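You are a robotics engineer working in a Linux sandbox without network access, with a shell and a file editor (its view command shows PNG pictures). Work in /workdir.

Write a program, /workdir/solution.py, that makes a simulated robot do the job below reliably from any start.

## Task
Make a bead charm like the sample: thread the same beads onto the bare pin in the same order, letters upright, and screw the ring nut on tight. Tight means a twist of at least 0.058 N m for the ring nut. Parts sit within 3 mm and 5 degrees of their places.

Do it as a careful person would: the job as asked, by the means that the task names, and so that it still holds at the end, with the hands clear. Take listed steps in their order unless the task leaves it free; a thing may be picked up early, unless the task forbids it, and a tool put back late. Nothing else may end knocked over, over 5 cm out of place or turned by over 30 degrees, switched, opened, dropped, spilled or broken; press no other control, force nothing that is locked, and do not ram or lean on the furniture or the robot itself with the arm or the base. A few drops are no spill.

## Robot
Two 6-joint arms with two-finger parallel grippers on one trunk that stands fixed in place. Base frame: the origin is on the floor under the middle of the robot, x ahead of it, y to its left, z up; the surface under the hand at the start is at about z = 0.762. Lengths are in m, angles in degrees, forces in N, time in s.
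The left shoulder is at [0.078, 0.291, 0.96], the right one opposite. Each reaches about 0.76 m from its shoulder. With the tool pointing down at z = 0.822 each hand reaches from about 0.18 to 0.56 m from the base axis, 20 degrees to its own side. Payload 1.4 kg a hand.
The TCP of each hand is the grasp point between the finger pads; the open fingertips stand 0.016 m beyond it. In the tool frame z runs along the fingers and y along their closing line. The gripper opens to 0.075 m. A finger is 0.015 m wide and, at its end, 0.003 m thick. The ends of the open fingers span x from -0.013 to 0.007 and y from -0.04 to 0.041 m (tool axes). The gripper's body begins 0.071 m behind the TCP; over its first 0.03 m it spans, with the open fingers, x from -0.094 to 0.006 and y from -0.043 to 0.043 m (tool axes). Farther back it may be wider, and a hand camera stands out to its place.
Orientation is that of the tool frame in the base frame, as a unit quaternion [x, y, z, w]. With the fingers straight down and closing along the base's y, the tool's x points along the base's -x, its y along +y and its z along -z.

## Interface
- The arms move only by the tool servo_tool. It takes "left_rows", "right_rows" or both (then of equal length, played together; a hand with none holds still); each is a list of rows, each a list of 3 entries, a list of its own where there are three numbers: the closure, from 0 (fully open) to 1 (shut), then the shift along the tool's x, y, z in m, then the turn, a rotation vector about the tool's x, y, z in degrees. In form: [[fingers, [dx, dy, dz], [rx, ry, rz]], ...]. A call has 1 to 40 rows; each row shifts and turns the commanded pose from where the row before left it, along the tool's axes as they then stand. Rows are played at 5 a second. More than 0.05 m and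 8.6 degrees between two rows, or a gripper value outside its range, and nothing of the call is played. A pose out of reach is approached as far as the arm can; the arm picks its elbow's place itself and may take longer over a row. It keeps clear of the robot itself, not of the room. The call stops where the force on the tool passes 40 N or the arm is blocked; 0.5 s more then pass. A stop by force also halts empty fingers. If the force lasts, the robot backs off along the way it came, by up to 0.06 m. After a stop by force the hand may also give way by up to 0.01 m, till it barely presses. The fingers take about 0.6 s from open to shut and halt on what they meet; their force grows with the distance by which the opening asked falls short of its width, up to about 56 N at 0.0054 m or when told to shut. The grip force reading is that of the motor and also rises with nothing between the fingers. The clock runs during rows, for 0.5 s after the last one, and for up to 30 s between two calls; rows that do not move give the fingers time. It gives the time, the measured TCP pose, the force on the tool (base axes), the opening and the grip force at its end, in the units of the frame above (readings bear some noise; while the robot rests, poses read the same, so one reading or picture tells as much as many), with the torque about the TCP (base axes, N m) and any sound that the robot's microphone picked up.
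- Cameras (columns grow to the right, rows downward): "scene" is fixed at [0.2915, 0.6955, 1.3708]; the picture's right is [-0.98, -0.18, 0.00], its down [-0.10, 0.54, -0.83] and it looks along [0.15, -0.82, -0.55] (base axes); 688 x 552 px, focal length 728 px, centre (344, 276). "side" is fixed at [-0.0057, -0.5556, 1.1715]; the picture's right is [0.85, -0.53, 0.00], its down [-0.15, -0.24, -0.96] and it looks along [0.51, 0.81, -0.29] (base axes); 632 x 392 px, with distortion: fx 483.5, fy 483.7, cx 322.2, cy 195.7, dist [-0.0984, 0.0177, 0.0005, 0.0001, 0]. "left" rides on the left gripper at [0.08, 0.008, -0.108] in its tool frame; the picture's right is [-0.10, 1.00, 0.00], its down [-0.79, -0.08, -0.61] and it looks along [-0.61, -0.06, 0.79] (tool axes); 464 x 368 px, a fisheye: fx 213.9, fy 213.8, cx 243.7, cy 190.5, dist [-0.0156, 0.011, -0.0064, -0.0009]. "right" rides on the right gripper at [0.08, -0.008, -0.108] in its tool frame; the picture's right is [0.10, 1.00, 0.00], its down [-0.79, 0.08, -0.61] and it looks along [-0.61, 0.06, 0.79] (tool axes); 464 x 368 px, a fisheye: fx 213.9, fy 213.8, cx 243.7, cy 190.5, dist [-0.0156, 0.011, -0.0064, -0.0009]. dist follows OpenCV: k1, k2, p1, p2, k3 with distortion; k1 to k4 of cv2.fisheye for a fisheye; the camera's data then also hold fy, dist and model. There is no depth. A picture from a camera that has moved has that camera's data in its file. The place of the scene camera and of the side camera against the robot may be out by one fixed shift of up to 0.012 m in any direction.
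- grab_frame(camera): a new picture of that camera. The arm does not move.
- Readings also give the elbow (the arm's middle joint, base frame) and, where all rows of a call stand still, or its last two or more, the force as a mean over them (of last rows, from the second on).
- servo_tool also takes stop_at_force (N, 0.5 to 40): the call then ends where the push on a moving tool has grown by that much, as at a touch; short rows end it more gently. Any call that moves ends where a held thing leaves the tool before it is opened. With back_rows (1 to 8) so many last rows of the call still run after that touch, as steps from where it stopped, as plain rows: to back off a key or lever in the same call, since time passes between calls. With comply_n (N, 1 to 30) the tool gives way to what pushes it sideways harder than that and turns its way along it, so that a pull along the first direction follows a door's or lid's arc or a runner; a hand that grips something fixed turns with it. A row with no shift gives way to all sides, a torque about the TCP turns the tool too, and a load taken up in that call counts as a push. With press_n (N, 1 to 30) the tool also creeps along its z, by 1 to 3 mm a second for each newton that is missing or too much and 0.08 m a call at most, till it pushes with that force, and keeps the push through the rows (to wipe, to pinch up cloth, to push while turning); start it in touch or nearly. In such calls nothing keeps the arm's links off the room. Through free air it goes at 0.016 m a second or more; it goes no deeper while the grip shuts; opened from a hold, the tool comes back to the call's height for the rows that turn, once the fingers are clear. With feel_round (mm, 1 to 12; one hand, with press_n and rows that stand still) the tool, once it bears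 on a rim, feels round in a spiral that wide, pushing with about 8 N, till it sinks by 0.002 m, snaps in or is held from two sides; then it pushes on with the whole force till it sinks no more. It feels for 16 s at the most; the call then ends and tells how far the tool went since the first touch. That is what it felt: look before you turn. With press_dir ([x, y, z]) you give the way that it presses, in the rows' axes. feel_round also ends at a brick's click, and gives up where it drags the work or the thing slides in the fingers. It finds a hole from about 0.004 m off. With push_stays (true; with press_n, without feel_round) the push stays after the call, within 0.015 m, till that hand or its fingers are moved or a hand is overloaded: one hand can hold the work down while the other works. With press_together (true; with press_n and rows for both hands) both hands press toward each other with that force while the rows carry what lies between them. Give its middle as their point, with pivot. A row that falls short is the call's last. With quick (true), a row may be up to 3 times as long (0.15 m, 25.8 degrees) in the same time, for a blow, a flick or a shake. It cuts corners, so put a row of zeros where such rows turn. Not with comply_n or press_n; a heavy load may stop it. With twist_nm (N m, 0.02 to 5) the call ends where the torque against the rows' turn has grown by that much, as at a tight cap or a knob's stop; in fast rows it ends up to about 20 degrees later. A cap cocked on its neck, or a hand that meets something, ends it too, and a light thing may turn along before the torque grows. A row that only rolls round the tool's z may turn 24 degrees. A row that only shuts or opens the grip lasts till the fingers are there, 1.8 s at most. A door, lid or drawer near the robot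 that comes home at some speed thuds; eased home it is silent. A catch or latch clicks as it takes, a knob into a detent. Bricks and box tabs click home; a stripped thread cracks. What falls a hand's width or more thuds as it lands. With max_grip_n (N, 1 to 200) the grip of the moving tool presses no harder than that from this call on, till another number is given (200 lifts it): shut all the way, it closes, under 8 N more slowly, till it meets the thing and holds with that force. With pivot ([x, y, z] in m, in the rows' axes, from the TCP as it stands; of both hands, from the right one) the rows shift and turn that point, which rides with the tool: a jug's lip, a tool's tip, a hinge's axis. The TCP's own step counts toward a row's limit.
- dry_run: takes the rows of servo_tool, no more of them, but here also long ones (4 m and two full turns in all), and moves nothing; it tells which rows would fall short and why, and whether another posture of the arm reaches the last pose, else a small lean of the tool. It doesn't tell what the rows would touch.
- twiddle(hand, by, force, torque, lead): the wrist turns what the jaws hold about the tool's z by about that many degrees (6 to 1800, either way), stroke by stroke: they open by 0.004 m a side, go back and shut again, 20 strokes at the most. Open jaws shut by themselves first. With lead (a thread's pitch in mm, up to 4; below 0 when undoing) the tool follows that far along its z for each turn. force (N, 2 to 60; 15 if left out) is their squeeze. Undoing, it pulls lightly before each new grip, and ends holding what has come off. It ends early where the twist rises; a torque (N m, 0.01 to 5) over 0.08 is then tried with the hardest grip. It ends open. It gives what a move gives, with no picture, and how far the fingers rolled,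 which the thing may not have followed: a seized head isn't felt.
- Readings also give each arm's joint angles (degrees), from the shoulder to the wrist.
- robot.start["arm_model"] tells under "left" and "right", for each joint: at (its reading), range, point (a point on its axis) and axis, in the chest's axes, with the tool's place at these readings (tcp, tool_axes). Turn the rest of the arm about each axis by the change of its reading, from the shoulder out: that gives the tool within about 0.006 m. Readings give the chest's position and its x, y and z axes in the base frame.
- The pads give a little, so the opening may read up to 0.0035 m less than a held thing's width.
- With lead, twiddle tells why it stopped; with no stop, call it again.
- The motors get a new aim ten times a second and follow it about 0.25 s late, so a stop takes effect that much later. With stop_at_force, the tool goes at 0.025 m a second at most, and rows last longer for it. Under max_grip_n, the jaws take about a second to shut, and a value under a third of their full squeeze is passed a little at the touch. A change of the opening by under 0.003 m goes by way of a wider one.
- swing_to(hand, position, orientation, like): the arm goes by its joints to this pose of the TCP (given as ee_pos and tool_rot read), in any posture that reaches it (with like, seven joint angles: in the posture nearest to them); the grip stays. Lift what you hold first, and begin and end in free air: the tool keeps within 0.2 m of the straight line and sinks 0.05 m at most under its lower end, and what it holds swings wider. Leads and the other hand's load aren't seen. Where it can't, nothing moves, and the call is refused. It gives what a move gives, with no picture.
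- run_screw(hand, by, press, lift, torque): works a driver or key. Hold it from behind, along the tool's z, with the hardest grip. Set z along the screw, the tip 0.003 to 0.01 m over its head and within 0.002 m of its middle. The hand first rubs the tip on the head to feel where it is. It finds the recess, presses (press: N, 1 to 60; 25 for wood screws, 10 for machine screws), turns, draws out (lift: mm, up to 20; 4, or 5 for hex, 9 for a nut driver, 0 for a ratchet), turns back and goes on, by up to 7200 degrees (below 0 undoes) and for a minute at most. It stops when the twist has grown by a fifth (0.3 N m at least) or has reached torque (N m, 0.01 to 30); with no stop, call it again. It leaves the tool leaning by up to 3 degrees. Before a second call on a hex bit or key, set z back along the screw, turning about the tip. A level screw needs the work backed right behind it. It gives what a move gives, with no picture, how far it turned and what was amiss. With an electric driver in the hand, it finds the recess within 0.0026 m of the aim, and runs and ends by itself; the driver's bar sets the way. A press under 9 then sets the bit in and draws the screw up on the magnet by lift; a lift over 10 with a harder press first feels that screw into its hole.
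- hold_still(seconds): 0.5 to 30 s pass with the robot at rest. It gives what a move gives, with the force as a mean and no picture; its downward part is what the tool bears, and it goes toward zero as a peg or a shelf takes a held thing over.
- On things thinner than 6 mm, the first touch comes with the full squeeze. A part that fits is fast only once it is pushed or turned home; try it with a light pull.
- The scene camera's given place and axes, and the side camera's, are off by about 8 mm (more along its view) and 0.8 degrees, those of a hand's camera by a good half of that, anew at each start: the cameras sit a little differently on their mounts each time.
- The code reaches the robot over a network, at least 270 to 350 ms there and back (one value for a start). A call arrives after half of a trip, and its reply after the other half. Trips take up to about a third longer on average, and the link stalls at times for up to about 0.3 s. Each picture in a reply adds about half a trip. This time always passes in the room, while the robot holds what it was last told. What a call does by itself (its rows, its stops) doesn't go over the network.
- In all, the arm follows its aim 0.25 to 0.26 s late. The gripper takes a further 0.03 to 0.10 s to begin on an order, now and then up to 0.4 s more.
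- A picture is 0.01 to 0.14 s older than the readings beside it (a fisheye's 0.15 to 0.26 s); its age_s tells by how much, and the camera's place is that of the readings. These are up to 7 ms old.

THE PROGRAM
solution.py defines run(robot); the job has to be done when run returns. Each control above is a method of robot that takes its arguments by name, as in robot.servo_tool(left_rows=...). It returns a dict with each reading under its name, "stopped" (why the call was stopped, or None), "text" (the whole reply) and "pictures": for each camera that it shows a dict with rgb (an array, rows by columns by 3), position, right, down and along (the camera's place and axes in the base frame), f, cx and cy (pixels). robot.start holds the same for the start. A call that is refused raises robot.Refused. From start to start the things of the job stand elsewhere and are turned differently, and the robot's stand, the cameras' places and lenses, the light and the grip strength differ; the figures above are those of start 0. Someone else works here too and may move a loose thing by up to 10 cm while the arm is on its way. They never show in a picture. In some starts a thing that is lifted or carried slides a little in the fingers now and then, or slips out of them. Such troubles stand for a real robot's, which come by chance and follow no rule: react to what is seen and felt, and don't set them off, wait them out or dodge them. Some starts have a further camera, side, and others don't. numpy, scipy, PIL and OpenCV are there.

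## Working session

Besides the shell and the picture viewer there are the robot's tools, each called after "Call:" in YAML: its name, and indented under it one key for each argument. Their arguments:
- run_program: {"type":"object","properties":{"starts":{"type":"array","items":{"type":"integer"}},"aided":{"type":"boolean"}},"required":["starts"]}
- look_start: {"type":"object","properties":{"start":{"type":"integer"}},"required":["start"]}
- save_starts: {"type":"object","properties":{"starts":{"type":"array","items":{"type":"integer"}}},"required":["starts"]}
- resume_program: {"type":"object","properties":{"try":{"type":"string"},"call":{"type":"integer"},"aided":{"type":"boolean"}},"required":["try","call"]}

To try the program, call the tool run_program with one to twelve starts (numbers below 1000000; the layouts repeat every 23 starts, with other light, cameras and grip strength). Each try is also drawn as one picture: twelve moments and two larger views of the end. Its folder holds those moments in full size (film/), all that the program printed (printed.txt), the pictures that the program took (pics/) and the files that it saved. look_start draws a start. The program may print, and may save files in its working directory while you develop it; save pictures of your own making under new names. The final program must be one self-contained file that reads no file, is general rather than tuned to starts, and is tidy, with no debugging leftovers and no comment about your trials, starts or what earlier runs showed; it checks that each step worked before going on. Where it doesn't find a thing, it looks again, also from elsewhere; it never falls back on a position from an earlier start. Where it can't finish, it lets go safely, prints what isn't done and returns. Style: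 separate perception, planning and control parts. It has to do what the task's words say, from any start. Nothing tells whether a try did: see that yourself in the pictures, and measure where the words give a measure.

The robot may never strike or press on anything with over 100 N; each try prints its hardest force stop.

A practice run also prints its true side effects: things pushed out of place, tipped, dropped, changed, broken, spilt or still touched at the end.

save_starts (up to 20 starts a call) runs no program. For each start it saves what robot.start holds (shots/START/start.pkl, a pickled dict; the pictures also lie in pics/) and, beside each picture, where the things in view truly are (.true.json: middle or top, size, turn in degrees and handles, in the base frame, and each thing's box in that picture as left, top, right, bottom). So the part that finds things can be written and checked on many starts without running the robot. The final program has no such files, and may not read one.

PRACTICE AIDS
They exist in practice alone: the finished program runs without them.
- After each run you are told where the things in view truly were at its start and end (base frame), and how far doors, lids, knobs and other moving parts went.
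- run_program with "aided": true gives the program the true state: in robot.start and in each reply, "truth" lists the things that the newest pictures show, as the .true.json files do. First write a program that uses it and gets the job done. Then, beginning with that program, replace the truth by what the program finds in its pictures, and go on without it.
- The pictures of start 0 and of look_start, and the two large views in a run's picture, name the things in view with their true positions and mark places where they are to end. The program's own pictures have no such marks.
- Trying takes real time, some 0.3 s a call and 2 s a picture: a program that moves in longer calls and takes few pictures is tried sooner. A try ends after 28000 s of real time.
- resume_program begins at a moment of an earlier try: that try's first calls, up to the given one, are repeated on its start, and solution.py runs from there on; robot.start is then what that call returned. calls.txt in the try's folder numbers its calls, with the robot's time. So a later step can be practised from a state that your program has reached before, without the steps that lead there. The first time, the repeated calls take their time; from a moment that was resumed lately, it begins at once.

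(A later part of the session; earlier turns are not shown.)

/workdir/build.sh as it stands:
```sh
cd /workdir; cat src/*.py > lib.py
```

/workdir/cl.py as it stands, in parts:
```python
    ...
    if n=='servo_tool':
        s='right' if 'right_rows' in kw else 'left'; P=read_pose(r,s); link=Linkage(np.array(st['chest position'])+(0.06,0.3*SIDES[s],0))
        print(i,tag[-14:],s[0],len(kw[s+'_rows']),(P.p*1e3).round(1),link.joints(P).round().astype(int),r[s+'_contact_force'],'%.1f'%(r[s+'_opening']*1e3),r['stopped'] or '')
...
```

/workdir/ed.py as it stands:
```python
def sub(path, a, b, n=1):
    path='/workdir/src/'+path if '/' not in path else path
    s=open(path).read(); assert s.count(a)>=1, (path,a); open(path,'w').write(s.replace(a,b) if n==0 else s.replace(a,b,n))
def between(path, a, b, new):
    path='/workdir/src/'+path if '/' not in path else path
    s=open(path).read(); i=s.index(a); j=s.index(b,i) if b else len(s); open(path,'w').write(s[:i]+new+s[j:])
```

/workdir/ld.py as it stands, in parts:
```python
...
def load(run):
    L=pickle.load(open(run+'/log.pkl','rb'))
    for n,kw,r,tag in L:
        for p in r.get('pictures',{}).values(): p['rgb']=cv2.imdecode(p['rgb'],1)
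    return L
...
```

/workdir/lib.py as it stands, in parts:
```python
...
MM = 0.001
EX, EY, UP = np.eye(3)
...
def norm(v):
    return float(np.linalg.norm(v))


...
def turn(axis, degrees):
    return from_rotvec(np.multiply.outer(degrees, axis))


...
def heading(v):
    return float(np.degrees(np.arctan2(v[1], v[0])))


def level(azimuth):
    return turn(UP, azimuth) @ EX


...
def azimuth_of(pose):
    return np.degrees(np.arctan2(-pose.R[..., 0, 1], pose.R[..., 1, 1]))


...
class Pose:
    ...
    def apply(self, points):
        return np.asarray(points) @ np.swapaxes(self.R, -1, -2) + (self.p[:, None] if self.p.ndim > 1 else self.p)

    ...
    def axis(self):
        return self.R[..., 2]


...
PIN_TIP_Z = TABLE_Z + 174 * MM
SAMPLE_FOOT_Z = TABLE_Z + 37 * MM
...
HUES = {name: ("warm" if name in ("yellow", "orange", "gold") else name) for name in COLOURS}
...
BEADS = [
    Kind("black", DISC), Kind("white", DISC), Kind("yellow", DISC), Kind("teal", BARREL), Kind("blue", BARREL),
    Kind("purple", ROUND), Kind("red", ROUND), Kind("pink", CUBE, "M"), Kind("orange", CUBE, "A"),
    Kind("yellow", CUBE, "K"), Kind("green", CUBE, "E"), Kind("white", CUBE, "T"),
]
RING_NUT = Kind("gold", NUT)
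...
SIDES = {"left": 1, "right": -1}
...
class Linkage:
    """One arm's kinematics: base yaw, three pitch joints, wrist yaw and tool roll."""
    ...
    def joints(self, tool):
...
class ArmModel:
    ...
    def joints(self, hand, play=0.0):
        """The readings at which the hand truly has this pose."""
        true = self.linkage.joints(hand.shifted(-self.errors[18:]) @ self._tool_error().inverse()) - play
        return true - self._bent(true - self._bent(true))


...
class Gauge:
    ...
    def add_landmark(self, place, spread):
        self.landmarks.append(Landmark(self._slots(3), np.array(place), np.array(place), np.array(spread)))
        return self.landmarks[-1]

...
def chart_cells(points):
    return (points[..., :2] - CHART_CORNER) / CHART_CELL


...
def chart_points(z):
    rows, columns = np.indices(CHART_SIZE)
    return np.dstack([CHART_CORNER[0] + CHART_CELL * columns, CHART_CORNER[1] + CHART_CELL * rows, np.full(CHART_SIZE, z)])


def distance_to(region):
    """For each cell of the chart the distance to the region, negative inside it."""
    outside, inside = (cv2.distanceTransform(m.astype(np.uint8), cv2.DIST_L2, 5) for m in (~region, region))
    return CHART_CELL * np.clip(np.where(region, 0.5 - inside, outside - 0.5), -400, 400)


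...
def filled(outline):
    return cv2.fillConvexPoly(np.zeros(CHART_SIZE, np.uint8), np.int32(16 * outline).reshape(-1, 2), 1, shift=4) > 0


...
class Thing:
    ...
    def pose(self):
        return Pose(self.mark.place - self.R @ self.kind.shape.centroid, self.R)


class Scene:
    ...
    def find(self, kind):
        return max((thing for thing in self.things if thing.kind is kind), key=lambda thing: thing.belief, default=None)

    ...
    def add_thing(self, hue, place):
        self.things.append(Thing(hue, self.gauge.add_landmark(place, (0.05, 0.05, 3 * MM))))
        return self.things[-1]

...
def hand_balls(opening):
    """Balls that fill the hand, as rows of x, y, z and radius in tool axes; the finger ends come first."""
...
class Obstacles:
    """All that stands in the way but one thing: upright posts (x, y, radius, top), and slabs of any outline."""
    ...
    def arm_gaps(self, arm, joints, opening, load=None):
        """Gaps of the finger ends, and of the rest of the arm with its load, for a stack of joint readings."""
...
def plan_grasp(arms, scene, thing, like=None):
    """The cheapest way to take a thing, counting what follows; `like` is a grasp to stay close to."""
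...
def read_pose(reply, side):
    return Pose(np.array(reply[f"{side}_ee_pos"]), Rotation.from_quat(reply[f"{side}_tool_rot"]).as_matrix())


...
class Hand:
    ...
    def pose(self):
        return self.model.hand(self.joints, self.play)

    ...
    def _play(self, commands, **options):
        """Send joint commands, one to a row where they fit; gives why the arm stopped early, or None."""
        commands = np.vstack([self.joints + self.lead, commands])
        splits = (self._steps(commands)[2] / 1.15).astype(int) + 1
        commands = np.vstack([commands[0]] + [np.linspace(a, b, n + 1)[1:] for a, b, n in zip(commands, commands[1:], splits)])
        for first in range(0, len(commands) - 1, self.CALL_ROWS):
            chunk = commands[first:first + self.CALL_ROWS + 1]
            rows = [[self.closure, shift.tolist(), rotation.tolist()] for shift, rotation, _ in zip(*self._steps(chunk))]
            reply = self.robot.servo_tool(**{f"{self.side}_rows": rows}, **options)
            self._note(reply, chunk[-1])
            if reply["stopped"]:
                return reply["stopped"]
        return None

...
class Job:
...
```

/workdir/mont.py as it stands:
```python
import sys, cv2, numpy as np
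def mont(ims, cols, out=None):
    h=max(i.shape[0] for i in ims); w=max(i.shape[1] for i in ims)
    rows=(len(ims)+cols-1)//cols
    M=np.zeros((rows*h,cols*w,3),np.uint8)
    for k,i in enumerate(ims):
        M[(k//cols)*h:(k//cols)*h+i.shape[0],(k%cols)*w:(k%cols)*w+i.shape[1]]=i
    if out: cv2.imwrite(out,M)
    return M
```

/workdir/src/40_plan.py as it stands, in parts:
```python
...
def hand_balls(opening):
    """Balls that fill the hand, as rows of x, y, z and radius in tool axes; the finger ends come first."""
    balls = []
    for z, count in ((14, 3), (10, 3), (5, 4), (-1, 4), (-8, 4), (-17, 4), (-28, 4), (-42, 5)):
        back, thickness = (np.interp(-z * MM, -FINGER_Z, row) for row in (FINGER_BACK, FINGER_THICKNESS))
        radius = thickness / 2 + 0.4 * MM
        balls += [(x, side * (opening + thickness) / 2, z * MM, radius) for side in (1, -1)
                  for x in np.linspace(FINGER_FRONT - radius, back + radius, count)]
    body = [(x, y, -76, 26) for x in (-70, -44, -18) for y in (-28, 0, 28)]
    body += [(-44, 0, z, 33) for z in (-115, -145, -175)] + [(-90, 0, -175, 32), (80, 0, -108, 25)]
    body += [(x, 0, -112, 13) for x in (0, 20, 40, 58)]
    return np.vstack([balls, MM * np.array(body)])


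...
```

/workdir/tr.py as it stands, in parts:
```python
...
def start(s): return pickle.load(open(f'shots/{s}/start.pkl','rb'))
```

View /workdir/v/a.png

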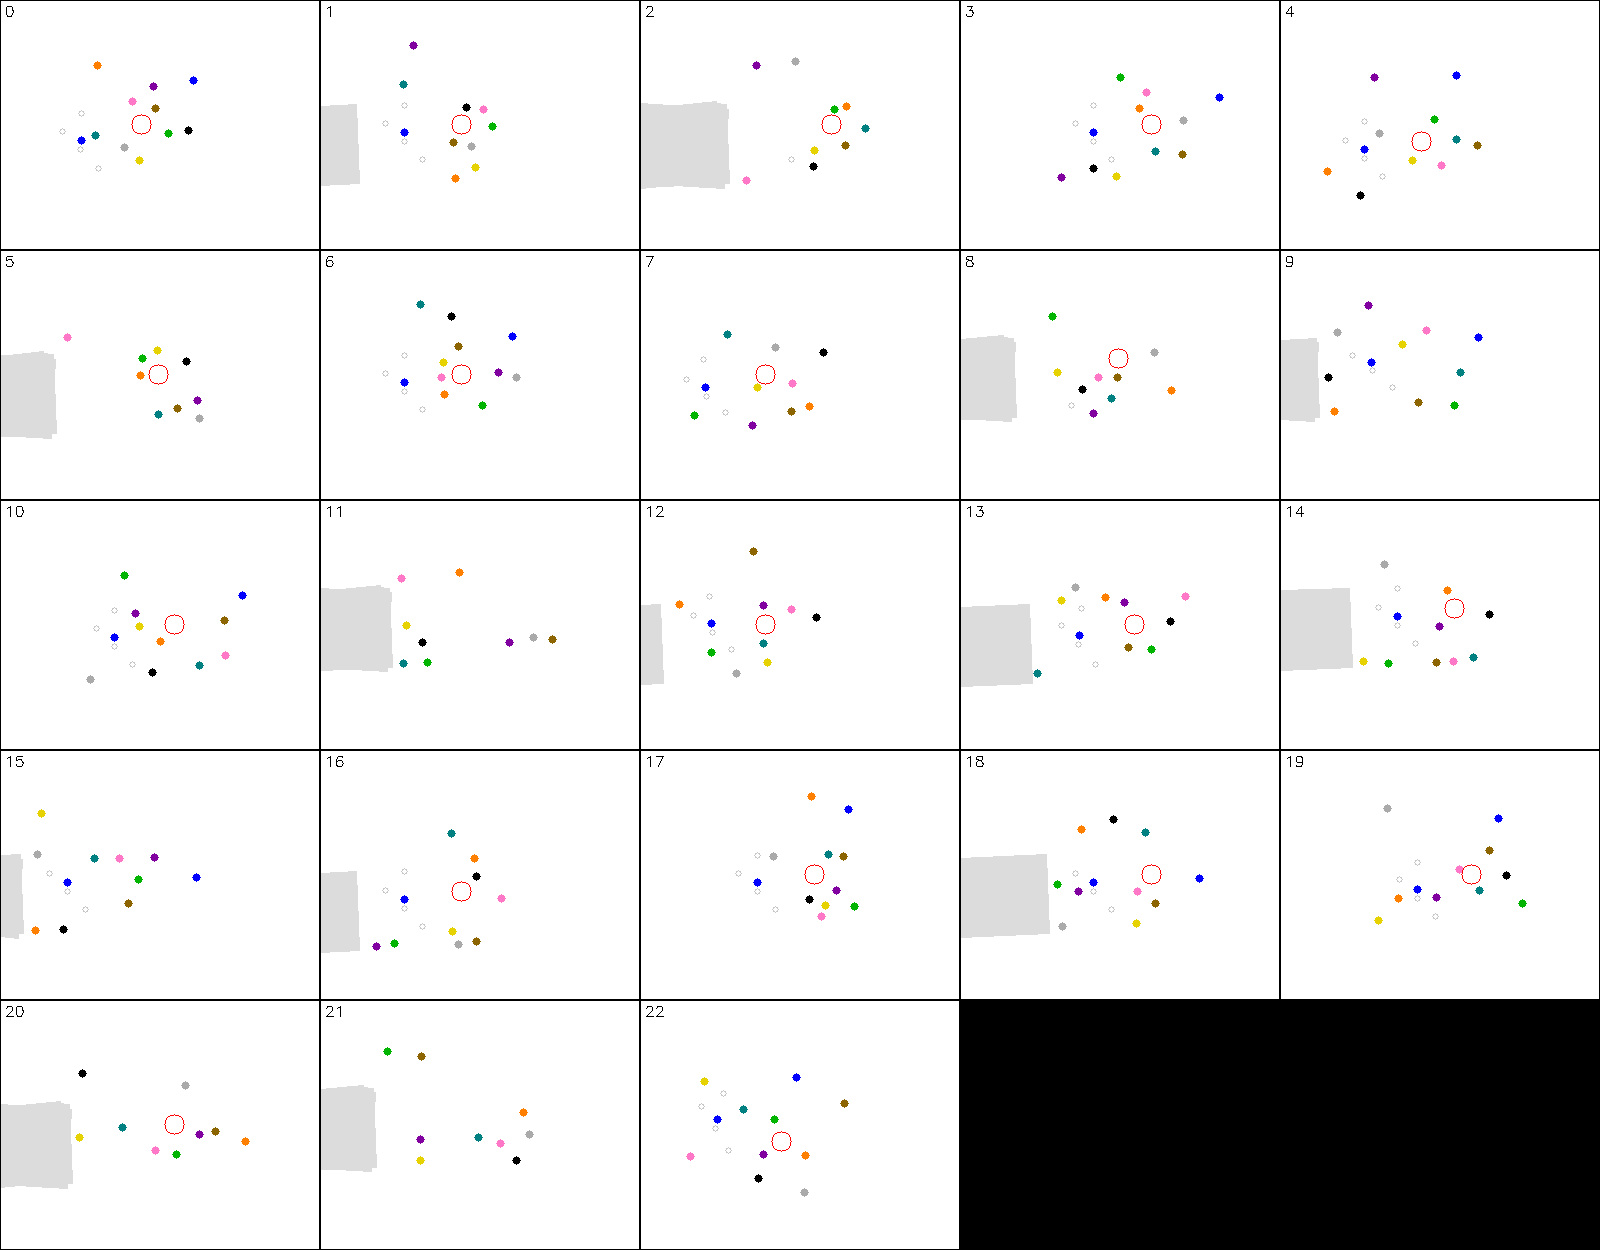

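```bash
cd /workdir; ls runs | tr '\n' ' '; cat ld.py; cat prep.py | head -30; cat ev1.sh par.sh
```

```text
003_start0 004_start4 005_start15 005_start4 006_start1 006_start11 006_start12 006_start13 006_start17 006_start19 006_start21 006_start22 006_start3 006_start5 006_start8 006_start9 007_start4 008_start0 009_start0 010_start0 011_start0 011_start9 012_start4 013_start4 014_start4 015_start4 016_start4 017_start4 018_start4 019_start1 020_start2 import pickle,cv2,numpy as np
def load(run):
    L=pickle.load(open(run+'/log.pkl','rb'))
    for n,kw,r,tag in L:
        for p in r.get('pictures',{}).values(): p['rgb']=cv2.imdecode(p['rgb'],1)
    return L
import glob
from lib import *
np.set_printoptions(precision=2,suppress=True,linewidth=170)
RUNS=sorted(glob.glob('runs/005_*')+glob.glob('runs/006_*'),key=lambda r:int(r.split('start')[1]))
def raw(run):
    "start reply, [(side, picture, last reply, tag, truth)]"
    L=load(run); last=L[0][2]; out=[]; T={t['name']:t for t in last.get('truth',[])}
    for n,kw,r,tag in L[1:]:
        if 'left_ee_pos' in r: last=r
        for t in r.get('truth',[]) or []: T[t['name']]=t
        for c,p in r.get('pictures',{}).items(): out.append((c,p,last,tag,dict(T)))
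    return L[0][2],out
"""cache: shots with poses calibrated by the truth"""
from ld import *
from an12 import calibrate_truth
import pickle,sys
def shots_of(run):
    st,P=raw(run); g=Gauge(); out=[]; arms={}
    for s in SIDES:
        link=Linkage(np.array(st['chest position'])+(0.06,0.3*SIDES[s],0))
        given=read_pose(st,s).inverse()@View(st['pictures'][s],0).pose
        arms[s]=g.add_arm(link,fit_mount([View(p,r[s+'_opening']) for c,p,r,tag,T in P if c==s and tag=='survey'],given))
    T0=[T for c,p,r,tag,T in P if tag=='survey'][-1]
    for c,p,r,tag,T in P:
        v=View(p,r[c+'_opening']); v.hide_hand(arms[c].mount); sh=Shot(arms[c],v,arms[c].linkage.joints(read_pose(r,c)),find_blobs(v)); sh.refresh()
        v.tones=None; v.rgb=None; out.append((sh,c,p,r,tag,T))
    g.shots=[o[0] for o in out if o[4]=='survey' or o[4].startswith('look')]
    calibrate_truth(g,g.shots,T0)
    for o in out: o[0].refresh()
    return [dict(pic=p,side=c,opening=r[c+'_opening'],tag=tag,T=T,cam=(sh.view.pose.p,sh.view.pose.R),mount=(sh.arm.mount.p,sh.arm.mount.R),joints=sh.joints) for sh,c,p,r,tag,T in out]
def view_of(d):
    v=View(d['pic'],d['opening']); v.pose=Pose(*d['cam']); v.hide_hand(Pose(*d['mount'])); return v
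def cached(run): return pickle.load(open(run+'/shots.pkl','rb'))
if __name__=='__main__':
    for run in sys.argv[1:] or RUNS+['runs/008_start0','runs/013_start4']:
        S=shots_of(run)
        for d in S: d['pic']={k:v for k,v in d['pic'].items()}
        pickle.dump(S,open(run+'/shots.pkl','wb'))
sh build.sh; export OMP_NUM_THREADS=1 OPENBLAS_NUM_THREADS=1; python ev1.py 0 > c1.txt & python ev1.py 1 > c2.txt; wait; cat c1.txt c2.txt | sed -e 's/00._start//' -e 's/ bead//g'; python -c "
import pickle;from mont import *
I=pickle.load(open('ims0.pkl','rb'))+pickle.load(open('ims1.pkl','rb')); mont([cv2.resize(i,None,fx=.66,fy=.66) for i in I],14,'v/a.png')"
sh build.sh; export OMP_NUM_THREADS=1 OPENBLAS_NUM_THREADS=1; python $1.py 0 > c1.txt & python $1.py 1 > c2.txt; wait; cat c1.txt c2.txt; [ -n "$2" ] && python -c "
import pickle;from mont import *
I=pickle.load(open('ims0.pkl','rb'))+pickle.load(open('ims1.pkl','rb')); mont(I,$2,'v/a.png')"
```

```bash
cd /workdir; cat > mk_truth.py <<'E'
import json,glob,pickle,numpy as np,os
def add(T,C,t):
    if t['name'] in('folder','paste tub','paste tub lid'):
        if t['centre'] not in [c['centre'] for c in C]: C.append(t)
    else: T.setdefault(t['name'],t)
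out={}
for k in range(23):
    T={};C=[]
    for s in (k,k+23):
        for f in glob.glob(f'shots/{s}/pics/*true.json'):
            d=json.load(open(f)); d=d if isinstance(d,list) else d['things']
            for t in d: add(T,C,t)
    for run in glob.glob(f'runs/*_start{k}'):
        if os.path.exists(run+'/log.pkl'):
            for n,kw,r,tag in pickle.load(open(run+'/log.pkl','rb'))[:40]:
                for t in r.get('truth',[]) or []: add(T,C,t)
    out[k]=T,C
    print(k,len(T),[n for n in('sample charm','charm pin','bead board') if n not in T],T.get('charm pin',{}).get('centre'),T.get('sample charm',{}).get('centre'),T.get('bead board',{}).get('centre'),{c['name'] for c in C})
pickle.dump(out,open('truth.pkl','wb'))
print(out[2][0]['sample charm'],out[2][0]['bead board'])
E
python mk_truth.py
```

```text
Traceback (most recent call last):
  File "/workdir/mk_truth.py", line 15, in <module>
    for n,kw,r,tag in pickle.load(open(run+'/log.pkl','rb'))[:40]:
        ^^^^^^^^^^
ValueError: not enough values to unpack (expected 4, got 3)
```

```bash
cd /workdir; sed -i 's/for n,kw,r,tag in pickle/for n,kw,r,*tag in pickle/' mk_truth.py; python mk_truth.py
```

```text
0 16 [] [0.46, 0.055, 0.855] [0.593, -0.102, 0.866] [0.411, 0.239, 0.765] {'folder'}
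1 16 [] [0.46, 0.055, 0.855] [0.676, -0.043, 0.866] [0.435, 0.23, 0.765] {'folder'}
2 16 [] [0.46, -0.095, 0.855] [0.613, -0.134, 0.866] [0.435, 0.08, 0.765] {'folder'}
3 16 [] [0.46, -0.095, 0.855] [0.541, -0.3, 0.866] [0.435, 0.08, 0.765] {'folder'}
4 16 [] [0.41, 0.055, 0.855] [0.61, -0.051, 0.866] [0.385, 0.23, 0.765] {'folder'}
5 16 [] [0.46, 0.005, 0.855] [0.611, -0.168, 0.866] [0.435, 0.18, 0.765] {'folder', 'paste tub lid'}
6 16 [] [0.46, 0.055, 0.855] [0.575, -0.099, 0.866] [0.435, 0.23, 0.765] set()
7 16 [] [0.46, 0.105, 0.855] [0.656, -0.006, 0.866] [0.422, 0.286, 0.765] set()
8 16 [] [0.51, 0.005, 0.855] [0.674, -0.183, 0.866] [0.444, 0.206, 0.765] {'folder'}
9 16 [] [0.51, 0.055, 0.855] [0.571, -0.118, 0.866] [0.498, 0.208, 0.765] {'folder'}
10 16 [] [0.46, -0.045, 0.855] [0.549, -0.249, 0.866] [0.42, 0.138, 0.765] set()
11 16 [] [0.51, -0.045, 0.855] [0.624, -0.266, 0.866] [0.485, 0.13, 0.765] {'folder', 'paste tub', 'paste tub lid'}
12 16 [] [0.46, 0.105, 0.855] [0.645, 0.041, 0.866] [0.463, 0.267, 0.765] {'folder'}
13 16 [] [0.46, -0.045, 0.855] [0.668, -0.134, 0.866] [0.426, 0.123, 0.765] {'folder'}
14 15 ['sample charm'] [0.51, -0.045, 0.855] None [0.485, 0.13, 0.765] {'folder'}
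15 16 [] [0.46, 0.105, 0.855] [0.452, -0.111, 0.866] [0.435, 0.28, 0.765] {'folder'}
16 15 ['sample charm'] [0.41, 0.055, 0.855] None [0.385, 0.23, 0.765] {'folder'}
17 16 [] [0.46, -0.045, 0.855] [0.656, -0.147, 0.866] [0.435, 0.13, 0.765] {'folder'}
18 15 [] [0.46, -0.095, 0.855] [0.448, -0.24, 0.866] [0.435, 0.08, 0.765] {'folder'}
19 16 [] [0.46, -0.095, 0.855] [0.629, -0.176, 0.866] [0.415, 0.068, 0.765] {'folder'}
20 10 ['sample charm', 'bead board'] [0.46, -0.045, 0.855] None None {'folder', 'paste tub lid'}
21 16 [] [0.51, 0.005, 0.855] [0.592, -0.11, 0.866] [0.504, 0.164, 0.765] {'folder', 'paste tub', 'paste tub lid'}
22 16 [] [0.41, 0.055, 0.855] [0.603, 0.011, 0.866] [0.474, 0.251, 0.765] {'folder'}
{'name': 'sample charm', 'centre': [0.613, -0.134, 0.866], 'size': [0.08, 0.06, 0.209], 'yaw': -68.0, 'tilt': 0, 'foot_top_z': [0.762, 0.971]} {'name': 'bead board', 'centre': [0.435, 0.08, 0.765], 'size': [0.17, 0.225, 0.006], 'yaw': -90.0, 'tilt': 0, 'foot_top_z': [0.762, 0.768]}
```

```bash
cd /workdir; cat > pt.py <<'E'
"""planning test on the true layouts"""
import pickle,sys,time
from lib import *
np.set_printoptions(precision=1,suppress=True,linewidth=170)
TR=pickle.load(open('truth.pkl','rb'))
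st=pickle.load(open('shots/0/start.pkl','rb'))
class Rb: start=st
ORDER=[BEADS[i] for i in (0,3,10,9,8,7,1,5)]
def box(t): return filled(chart_cells(cv2.boxPoints((t['centre'][:2],t['size'][:2],t['yaw']))))
def job_of(k):
    T,C=TR[k]; j=Job(Rb); sc=j.scene; pin=np.array(T['charm pin']['centre'])
    sc.tip=sc.gauge.add_landmark(np.r_[pin[:2],PIN_TIP_Z],np.ones(3))
    sc.sample=np.r_[T['sample charm']['centre'][:2] if 'sample charm' in T else pin[:2]+(0.16,-0.12),SAMPLE_FOOT_Z]
    sc.board=distance_to(box(T.get('bead board',dict(centre=pin+(-.025,.175,0),size=[.17,.225],yaw=-90))))
    P=chart_points(0); cl=(P[...,0]<.2)|(P[...,0]>.8)
    for c in C: cl|=box(c)
    sc.clutter=distance_to(cl)
    for kind in BEADS+[RING_NUT]:
        t=T.get(str(kind))
        if t:
            R=turn(UP,t['yaw'])@turn(EX,90*(t['tilt']>60)); th=sc.add_thing(HUES[kind.colour],np.array(t['centre'])+R@kind.shape.centroid); th.kind=kind; th.R=R; th.belief=1; th.t=t
    return j
def lean_of(P): return np.degrees(np.arcsin(np.clip(P.axis@level(azimuth_of(P)),-1,1)))
if __name__=='__main__':
    tot=[];t0=time.time()
    for k in range(23):
        j=job_of(k); sc=j.scene; row=[]
        for kind in ORDER+[RING_NUT]:
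            th=sc.find(kind)
            if th:
                g=plan_grasp(j.arms,sc,th); tot.append(g.cost); d=th.pose.p-sc.tip.place
                ends,rest=Obstacles(sc,th).arm_gaps(g.arm,g.arm.joints(g.pose)[None],g.opening)
                if g.cost>12: row.append('%s@%.0f/%.0f:%s%.0f/%.0f c%.0f g%.0f'%(kind.letter or kind.colour[0],norm(d[:2])*1e3,heading(d),'LR'[j.arms.index(g.arm)],azimuth_of(g.pose),lean_of(g.pose),g.cost,1e3*min(ends[0,0],rest[0,0])))
                sc.things.remove(th)
            sc.stack.append(kind)
        print(k,' | '.join(row))
    print(len(tot),np.histogram(tot,[0,5,12,20,30,50,1e9])[0],(time.time()-t0)/len(tot))
E
sh build.sh; python pt.py
```

```text
0 M@75/22:L-80/35 c17 g8 | g@65/-40:R27/35 c42 g-6
1 b@54/-16:L-54/10 c31 g15
2 E@46/-11:L35/-20 c71 g14
3 A@60/36:L-68/45 c16 g9
4 A@302/108:L-51/-10 c60 g161
5 E@69/44:L-89/35 c14 g10 | A@53/92:L-70/40 c35 g1
6 M@63/97:L57/5 c23 g17
7 K@47/148:L-57/45 c41 g7
8 
9 K@72/54:L18/15 c41 g19 | M@86/-10:L-61/30 c17 g8
10 
11 A@152/45:L-20/35 c24 g75 | M@296/72:L21/35 c13 g199
12 p@57/5:L56/-5 c27 g19
13 t@331/117:R139/35 c48 g154
14 A@57/24:L-54/45 c65 g-6
15 E@43/-109:R20/-10 c88 g0 | M@52/22:L-16/0 c39 g11
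16 E@260/128:L-34/-10 c17 g117
17 
18 E@285/96:R43/45 c14 g174
19 M@40/67:L-95/35 c89 g-10
20 K@293/98:L-82/-15 c23 g126
21 E@325/58:L71/30 c42 g135
22 M@282/100:L-11/-15 c27 g197
207 [164  18   7   5   8   5] 0.4480117714923361
```

```bash
cd /workdir; python - <<'E'
from ld import *
L=load('runs/020_start2'); st=L[0][2]; n=0
for i,(nm,kw,r,tag) in enumerate(L):
    if nm=='servo_tool' and i+1<len(L) and 'recover' in L[i+1][3] and 'recover' not in tag or (nm=='servo_tool' and ('short' in r['text'] or 'clear' in r['text'])):
        s='right' if 'right_rows' in kw else 'left'; o='left' if s=='right' else 'right'
        link=Linkage(np.array(st['chest position'])+(0.06,0.3*SIDES[s],0))
        print(i,tag[-20:],s,len(kw[s+'_rows']),r[s+'_ee_pos'],link.joints(read_pose(r,s)).round(),'other',r[o+'_ee_pos'],r['text'][:260].replace('\n',' | ')); n+=1
        if n>7: break
E
```

```text
154 pick/approach/sweep left 14 [0.4403, 0.0214, 0.895] [-28.  61.  34.  85.  12. -41.] other [0.2812, -0.3267, 1.0311] t: 249.1 | left_ee_pos: [0.4403, 0.0214, 0.895] | left_tool_rot: [-0.107, 0.988, -0.088, -0.062] | left_contact_force: [4.9, -2.7, 1.4] | left_torque: [-0.13, -0.26, 0.04] | left_opening: 0.075 | left_grasp_force: 0.0 | left_joint angles: [28.5, 61.5, 0.0, 33.4, 85.3, 77.7,
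155 recover left 3 [0.4315, 0.0264, 0.8883] [-28.  61.  36.  86.  12. -41.] other [0.2812, -0.3268, 1.0311] t: 250.2 | left_ee_pos: [0.4315, 0.0264, 0.8883] | left_tool_rot: [-0.109, 0.988, -0.074, -0.081] | left_contact_force: [6.3, -4.6, 0.4] | left_torque: [-0.08, -0.1, 0.0] | left_opening: 0.075 | left_grasp_force: 0.1 | left_joint angles: [28.5, 61.0, 0.0, 36.2, 85.6, 77.7, 
184 pick/approach left 15 [0.4499, -0.0226, 0.8458] [-31.  72.  24.  82.  15. -53.] other [0.277, -0.3237, 1.0312] t: 303.1 | left_ee_pos: [0.4499, -0.0226, 0.8458] | left_tool_rot: [-0.192, 0.972, -0.106, -0.082] | left_contact_force: [2.5, -2.7, -1.5] | left_torque: [-0.29, -0.37, 0.01] | left_opening: 0.0318 | left_grasp_force: 0.0 | left_joint angles: [30.7, 72.7, 0.0, 23.6, 82.6, 7
185 recover left 3 [0.4364, -0.015, 0.851] [-31.  70.  29.  84.  15. -53.] other [0.2769, -0.3237, 1.0312] t: 304.1 | left_ee_pos: [0.4364, -0.015, 0.851] | left_tool_rot: [-0.196, 0.971, -0.088, -0.103] | left_contact_force: [4.3, -2.6, -0.9] | left_torque: [-0.15, -0.18, -0.02] | left_opening: 0.0318 | left_grasp_force: 0.1 | left_joint angles: [30.7, 70.1, 0.0, 28.0, 84.0, 74
296 pick/approach/sweep left 14 [0.4408, -0.0346, 0.8397] [-32.  74.  23.  82.  16. -55.] other [0.2833, -0.3229, 1.031] t: 542.7 | left_ee_pos: [0.4408, -0.0346, 0.8397] | left_tool_rot: [-0.195, 0.971, -0.102, -0.091] | left_contact_force: [5.2, -5.4, -2.4] | left_torque: [-0.27, -0.26, 0.05] | left_opening: 0.0751 | left_grasp_force: 0.1 | left_joint angles: [32.3, 73.7, 0.0, 23.2, 82.6, 7
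297 recover left 3 [0.4294, -0.0273, 0.845] [-32.  71.  27.  84.  16. -55.] other [0.2833, -0.323, 1.0309] t: 544.0 | left_ee_pos: [0.4294, -0.0273, 0.845] | left_tool_rot: [-0.198, 0.97, -0.086, -0.109] | left_contact_force: [-0.6, 0.0, -1.9] | left_torque: [-0.25, -0.35, -0.01] | left_opening: 0.0751 | left_grasp_force: 0.1 | left_joint angles: [32.2, 71.2, 0.0, 27.3, 83.8, 74
326 pick/approach/sweep left 14 [0.4383, -0.0468, 0.8278] [-33.  76.  22.  82.  17. -58.] other [0.2834, -0.3232, 1.0316] t: 597.5 | left_ee_pos: [0.4383, -0.0468, 0.8278] | left_tool_rot: [-0.211, 0.967, -0.106, -0.099] | left_contact_force: [2.6, -2.0, -2.7] | left_torque: [-0.27, -0.36, 0.02] | left_opening: 0.0749 | left_grasp_force: 0.0 | left_joint angles: [33.1, 76.2, 0.0, 21.3, 81.9, 7
327 recover left 3 [0.4252, -0.0376, 0.8299] [-33.  74.  26.  83.  17. -58.] other [0.2833, -0.3232, 1.0316] t: 598.7 | left_ee_pos: [0.4252, -0.0376, 0.8299] | left_tool_rot: [-0.216, 0.965, -0.084, -0.122] | left_contact_force: [6.4, -4.7, -2.7] | left_torque: [-0.22, -0.25, 0.05] | left_opening: 0.0749 | left_grasp_force: 0.1 | left_joint angles: [33.1, 74.0, 0.0, 25.6, 83.4, 7
```

```bash
cd /workdir; cat src/20_view.py | sed -n 1,135p; python - <<'E'
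from ld import *
import pickle
ims=[]
for k,cam in((2,'scene'),(0,'side'),(4,'side'),(5,'scene')):
    st=pickle.load(open(f'shots/{k}/start.pkl','rb'))
    if cam not in st['pictures']: continue
    p=st['pictures'][cam]; R=np.array([p['right'],p['down'],p['along']]).T; P=read_pose(st,'right'); B=hand_balls(.075)
    def pr(X):
        c=(X-p['position'])@R; uv=cv2.projectPoints(c,np.zeros(3),np.zeros(3),np.array([[p['f'],0,p['cx']],[0,p.get('fy',p['f']),p['cy']],[0,0,1.]]),np.array(p.get('dist',[0]*5),float))[0][:,0]; return uv,p['f']/c[:,2]
    uv,s=pr(P.apply(B[:,:3])); c=uv.mean(0).astype(int); im=cv2.copyMakeBorder(np.ascontiguousarray(p['rgb'][...,::-1]),200,200,200,200,0)
    im=cv2.resize(im[c[1]+200-110:c[1]+200+70,c[0]+200-80:c[0]+200+100],None,fx=2.5,fy=2.5,interpolation=cv2.INTER_CUBIC); im=np.uint8(255*(im/255)**.6); ims.append(im.copy())
    for (u,v),r in zip(((uv-c+(80,110))*2.5)[-17:],(s*B[:,3]*2.5)[-17:]): cv2.circle(im,(int(u),int(v)),int(r),(0,255,0))
    ims.append(im)
from mont import mont; mont(ims[::2]+ims[1::2],len(ims)//2,'v/a.png')
E
```

```text
# ======================================================================================
# Perception: single pictures
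# ======================================================================================

def step(x):
    return np.clip(0.5 + x / 2, 0, 1).astype(np.float32)


def grown(mask, pixels):
    disc = cv2.getStructuringElement(cv2.MORPH_ELLIPSE, (2 * pixels + 1, 2 * pixels + 1))
    return cv2.dilate(mask.astype(np.uint8), disc) > 0


def sample(image, pixels):
    flat = np.ascontiguousarray(pixels, np.float32).reshape(-1, 2)
    padded = np.resize(flat, (-(-len(flat) // 1000), 1000, 2))
    values = cv2.remap(image, padded, None, cv2.INTER_LINEAR, borderMode=cv2.BORDER_REPLICATE)
    return values.reshape(-1, *image.shape[2:])[:len(flat)].reshape(pixels.shape[:-1] + image.shape[2:])


def tones_of(rgb):
    log = np.log(np.maximum(rgb, 0) + 8)
    return np.stack([log[..., 0] - log[..., 1], log[..., 2] - log[..., 1], log.mean(-1)], -1)


class View:
    """One picture of a hand's camera, with its lens, its colours and the best estimate of its pose."""

    def __init__(self, picture, opening):
        self.rgb = np.asarray(picture["rgb"], np.float32)
        self.focal = np.array([picture["f"], picture.get("fy", picture["f"])])
        self.centre = np.array([picture["cx"], picture["cy"]]) - 0.5
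        self.fisheye = picture.get("model") == "fisheye"
        self.dist = np.asarray(picture.get("dist", np.zeros(4)))
        axes = np.array([picture["right"], picture["down"], picture["along"]]).T
        self.pose = Pose(np.array(picture["position"]), from_rotvec(to_rotvec(axes)))
        self.opening = opening
        self.clear = self.framed = self.shows(np.dstack(np.indices(self.rgb.shape[:2])[::-1]))
        tones = tones_of(cv2.GaussianBlur(self.rgb, (0, 0), 0.5))
        red, blue, bright = tones.transpose(2, 0, 1)
        wood = (red > 0.14) & (red < 0.45) & (blue < -0.15) & (blue > -0.55) & (bright > 4.0)
        self.wood_tone = np.median(tones[wood], axis=0) if wood.sum() > 1500 else np.float32([0.24, -0.30, 4.9])
        self.tones = tones - self.wood_tone

    def _bend(self, r):
        k, r2 = self.dist, r * r
        return 1 + r2 * (k[0] + r2 * (k[1] + self.fisheye * r2 * (k[2] + r2 * k[3])))

    def project(self, points, pose=None):
        pose = pose or self.pose
        v = (np.asarray(points) - pose.p) @ pose.R
        off = np.maximum(np.hypot(v[..., 0], v[..., 1]), 1e-9)
        angle = np.minimum(np.arctan2(off, v[..., 2]), 1.5)
        r = angle if self.fisheye else np.minimum(np.tan(angle), 2)
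        return self.centre + self.focal * v[..., :2] * (r * self._bend(r) / off)[..., None]

    def rays(self, pixels):
        """Directions in the camera's own axes."""
        m = (np.asarray(pixels, float) - self.centre) / self.focal
        bent = r = np.maximum(np.linalg.norm(m, axis=-1, keepdims=True), 1e-9)
        for _ in range(5):
            r = bent / self._bend(r)
        angle = r if self.fisheye else np.arctan(r)
        return np.concatenate([m / bent * np.sin(angle), np.cos(angle)], -1)

    def at_height(self, ray, z):
        direction = self.pose.R @ ray
        return self.pose.p + direction * (z - self.pose.p[2]) / min(direction[2], -1e-3)

    def scale(self, point):
        """Pixels per metre at a point."""
        return self.focal[0] / norm(point - self.pose.p)

    def shows(self, pixels, margin=2.0):
        height, width = self.rgb.shape[:2]
        inside = np.all((pixels >= margin) & (pixels <= (width - 1 - margin, height - 1 - margin)), axis=-1)
        return inside & (np.linalg.norm((pixels - self.centre) / self.focal, axis=-1) < 1.06 - margin / self.focal[0])

    def is_clear(self, pixels):
        return sample(self.clear.astype(np.float32), pixels) > 0.99

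    def hide_hand(self, mount):
        """Leave out the pixels that the camera's own hand covers."""
        covered = np.zeros(self.rgb.shape[:2], np.uint8)
        pieces = [finger[:, k:k + 2].reshape(-1, 3) for finger in finger_sections(self.opening, FINGER_Z)
                  for k in range(len(FINGER_Z) - 1)]
        pieces.append(MM * np.array(list(product((-94, 8), np.linspace(-54, 54, 7), (-66, -100, -200)))))
        for piece in pieces:
            outline = cv2.convexHull(np.round(16 * self.project(piece, mount)).astype(np.int32))
            cv2.fillConvexPoly(covered, outline, 1, shift=4)
        self.clear = self.framed & ~grown(covered, 2)

    def likeness(self, hue, window=np.s_[:]):
        """For each pixel, from 0 to 1, how much it looks like the hue and unlike its possible surroundings."""
        chroma, bright = self.tones[window][..., :2], self.tones[window][..., 2]
        if hue in ("black", "white", "board"):
            own = np.float32(COLOURS.get(hue, BOARD)[:2])
            neutral = step((0.2 - np.linalg.norm(chroma - own, axis=-1)) / 0.08)
            not_pink = step((0.1 - (chroma - own) @ np.float32([0.7, 0.7])) / 0.04)
            return neutral * {"black": step((-0.45 - bright) / 0.15), "white": step((bright - 0.14) / 0.12) * not_pink,
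                              "board": step((0.33 - np.abs(bright + 0.1)) / 0.08)}[hue]
        if hue == "wood":
            return step((0.15 - np.linalg.norm(chroma, axis=-1)) / 0.05) * step((bright + 0.55) / 0.1)
        rivals = [WOOD, BOARD, PAPER] + [tone for name, tone in COLOURS.items() if HUES[name] != hue]
        rate = np.zeros_like(bright)
        for own in (np.float32(tone[:2]) for name, tone in COLOURS.items() if HUES[name] == hue):
            gaps = own - np.float32(rivals)[:, :2]
            normals = gaps / np.sum(gaps * gaps, axis=1, keepdims=True)
            nearest = (normals @ chroma.reshape(-1, 2).T - (normals @ own)[:, None]).min(0)
            rate = np.maximum(rate, step((nearest.reshape(rate.shape) + 0.5) / 0.25))
        return rate


@dataclass(eq=False)
class Blob:
    """A patch of one hue; `alone` is the share of its surroundings that is bare table or board."""
    hue: str
    ray: np.ndarray
    spread: float
    alone: float
    explained: bool = False

    def is_bead_sized(self, distance):
        return 10 * MM < self.spread * distance < 30 * MM


def find_blobs(view):
    ground = np.maximum(view.likeness("wood"), view.likeness("board"))
    likenesses = {hue: view.likeness(hue) for hue in sorted(set(HUES.values()))}
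    blobs = []
    for hue, likeness in likenesses.items():
        mask = cv2.morphologyEx(((likeness > 0.5) & view.clear).astype(np.uint8), cv2.MORPH_CLOSE, np.ones((3, 3)))
        for contour in cv2.findContours(mask, cv2.RETR_EXTERNAL, cv2.CHAIN_APPROX_SIMPLE)[0]:
            x, y, width, height = cv2.boundingRect(contour)
            if not (3 <= min(width, height) and max(width, height) <= min(80, 3.5 * min(width, height))):
```

View /workdir/v/a.png

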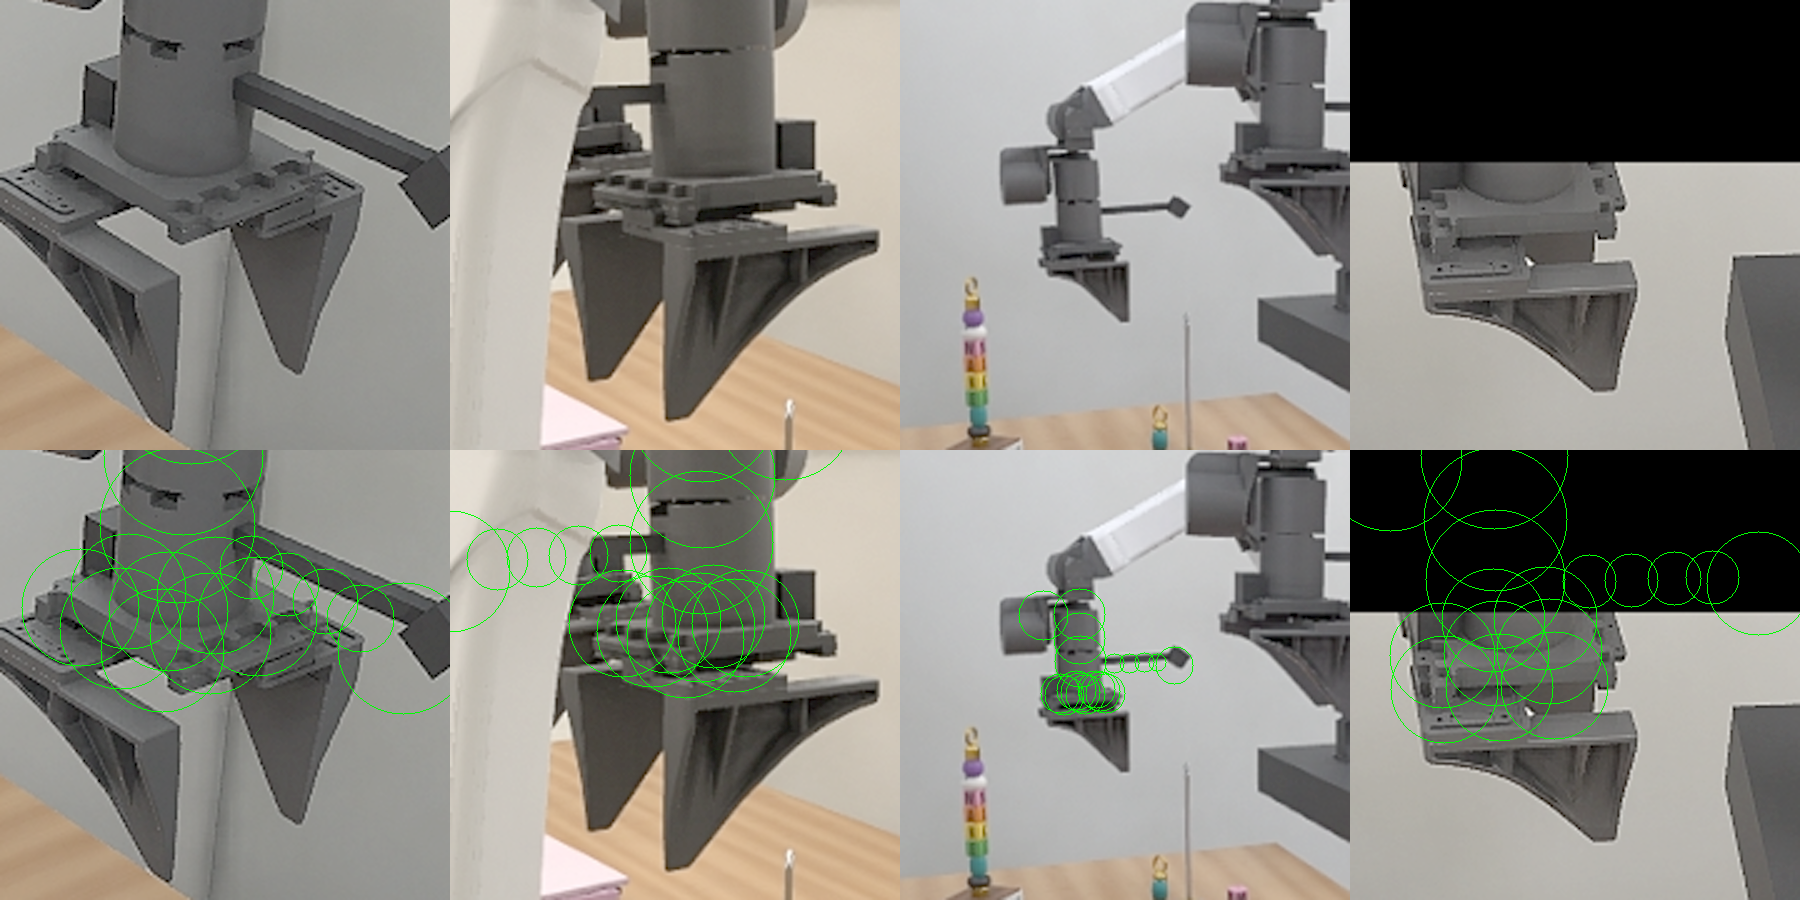

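```bash
cd /workdir; cat ed.py; cp -r src src_v2; python - <<'E'
from ed import *
sub('40_plan','''(-17, 4), (-28, 4), (-42, 5)):''','''(-17, 4), (-28, 4), (-42, 5), (-55, 5)):''')
between('40_plan','''    body = [(x, y, -76, 26)''','''    return np.vstack([balls, MM''','''    body = [(x, y, -75, 12) for x in np.linspace(-86, -2, 5) for y in (-34, 0, 34)]
    body += [(-44, 0, z, 32) for z in (-105, -135, -170)] + [(-82, 0, -97, 15), (-90, 0, -175, 32), (80, 0, -108, 24)]
    body += [(x, 0, -118, 12) for x in (-4, 16, 36, 56)]
''')
E
sed -n 1,22p src/40_plan.py
```

```text
def sub(path, a, b, n=1):
    path='/workdir/src/'+path if '/' not in path else path
    s=open(path).read(); assert s.count(a)>=1, (path,a); open(path,'w').write(s.replace(a,b) if n==0 else s.replace(a,b,n))
def between(path, a, b, new):
    path='/workdir/src/'+path if '/' not in path else path
    s=open(path).read(); i=s.index(a); j=s.index(b,i) if b else len(s); open(path,'w').write(s[:i]+new+s[j:])
# ======================================================================================
# Planning
# ======================================================================================

def hand_balls(opening):
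    """Balls that fill the hand, as rows of x, y, z and radius in tool axes; the finger ends come first."""
    balls = []
    for z, count in ((14, 3), (10, 3), (5, 4), (-1, 4), (-8, 4), (-17, 4), (-28, 4), (-42, 5)):
        back, thickness = (np.interp(-z * MM, -FINGER_Z, row) for row in (FINGER_BACK, FINGER_THICKNESS))
        radius = thickness / 2 + 0.4 * MM
        balls += [(x, side * (opening + thickness) / 2, z * MM, radius) for side in (1, -1)
                  for x in np.linspace(FINGER_FRONT - radius, back + radius, count)]
    body = [(x, y, -76, 26) for x in (-70, -44, -18) for y in (-28, 0, 28)]
    body += [(-44, 0, z, 33) for z in (-115, -145, -175)] + [(-90, 0, -175, 32), (80, 0, -108, 25)]
    body += [(x, 0, -112, 13) for x in (0, 20, 40, 58)]
    return np.vstack([balls, MM * np.array(body)])


FINGER_END_BALLS = 28


class Obstacles:Traceback (most recent call last):
  File "<stdin>", line 2, in <module>
  File "/workdir/ed.py", line 3, in sub
    s=open(path).read(); assert s.count(a)>=1, (path,a); open(path,'w').write(s.replace(a,b) if n==0 else s.replace(a,b,n))
      ~~~~^^^^^^
FileNotFoundError: [Errno 2] No such file or directory: '/workdir/src/40_plan'
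```

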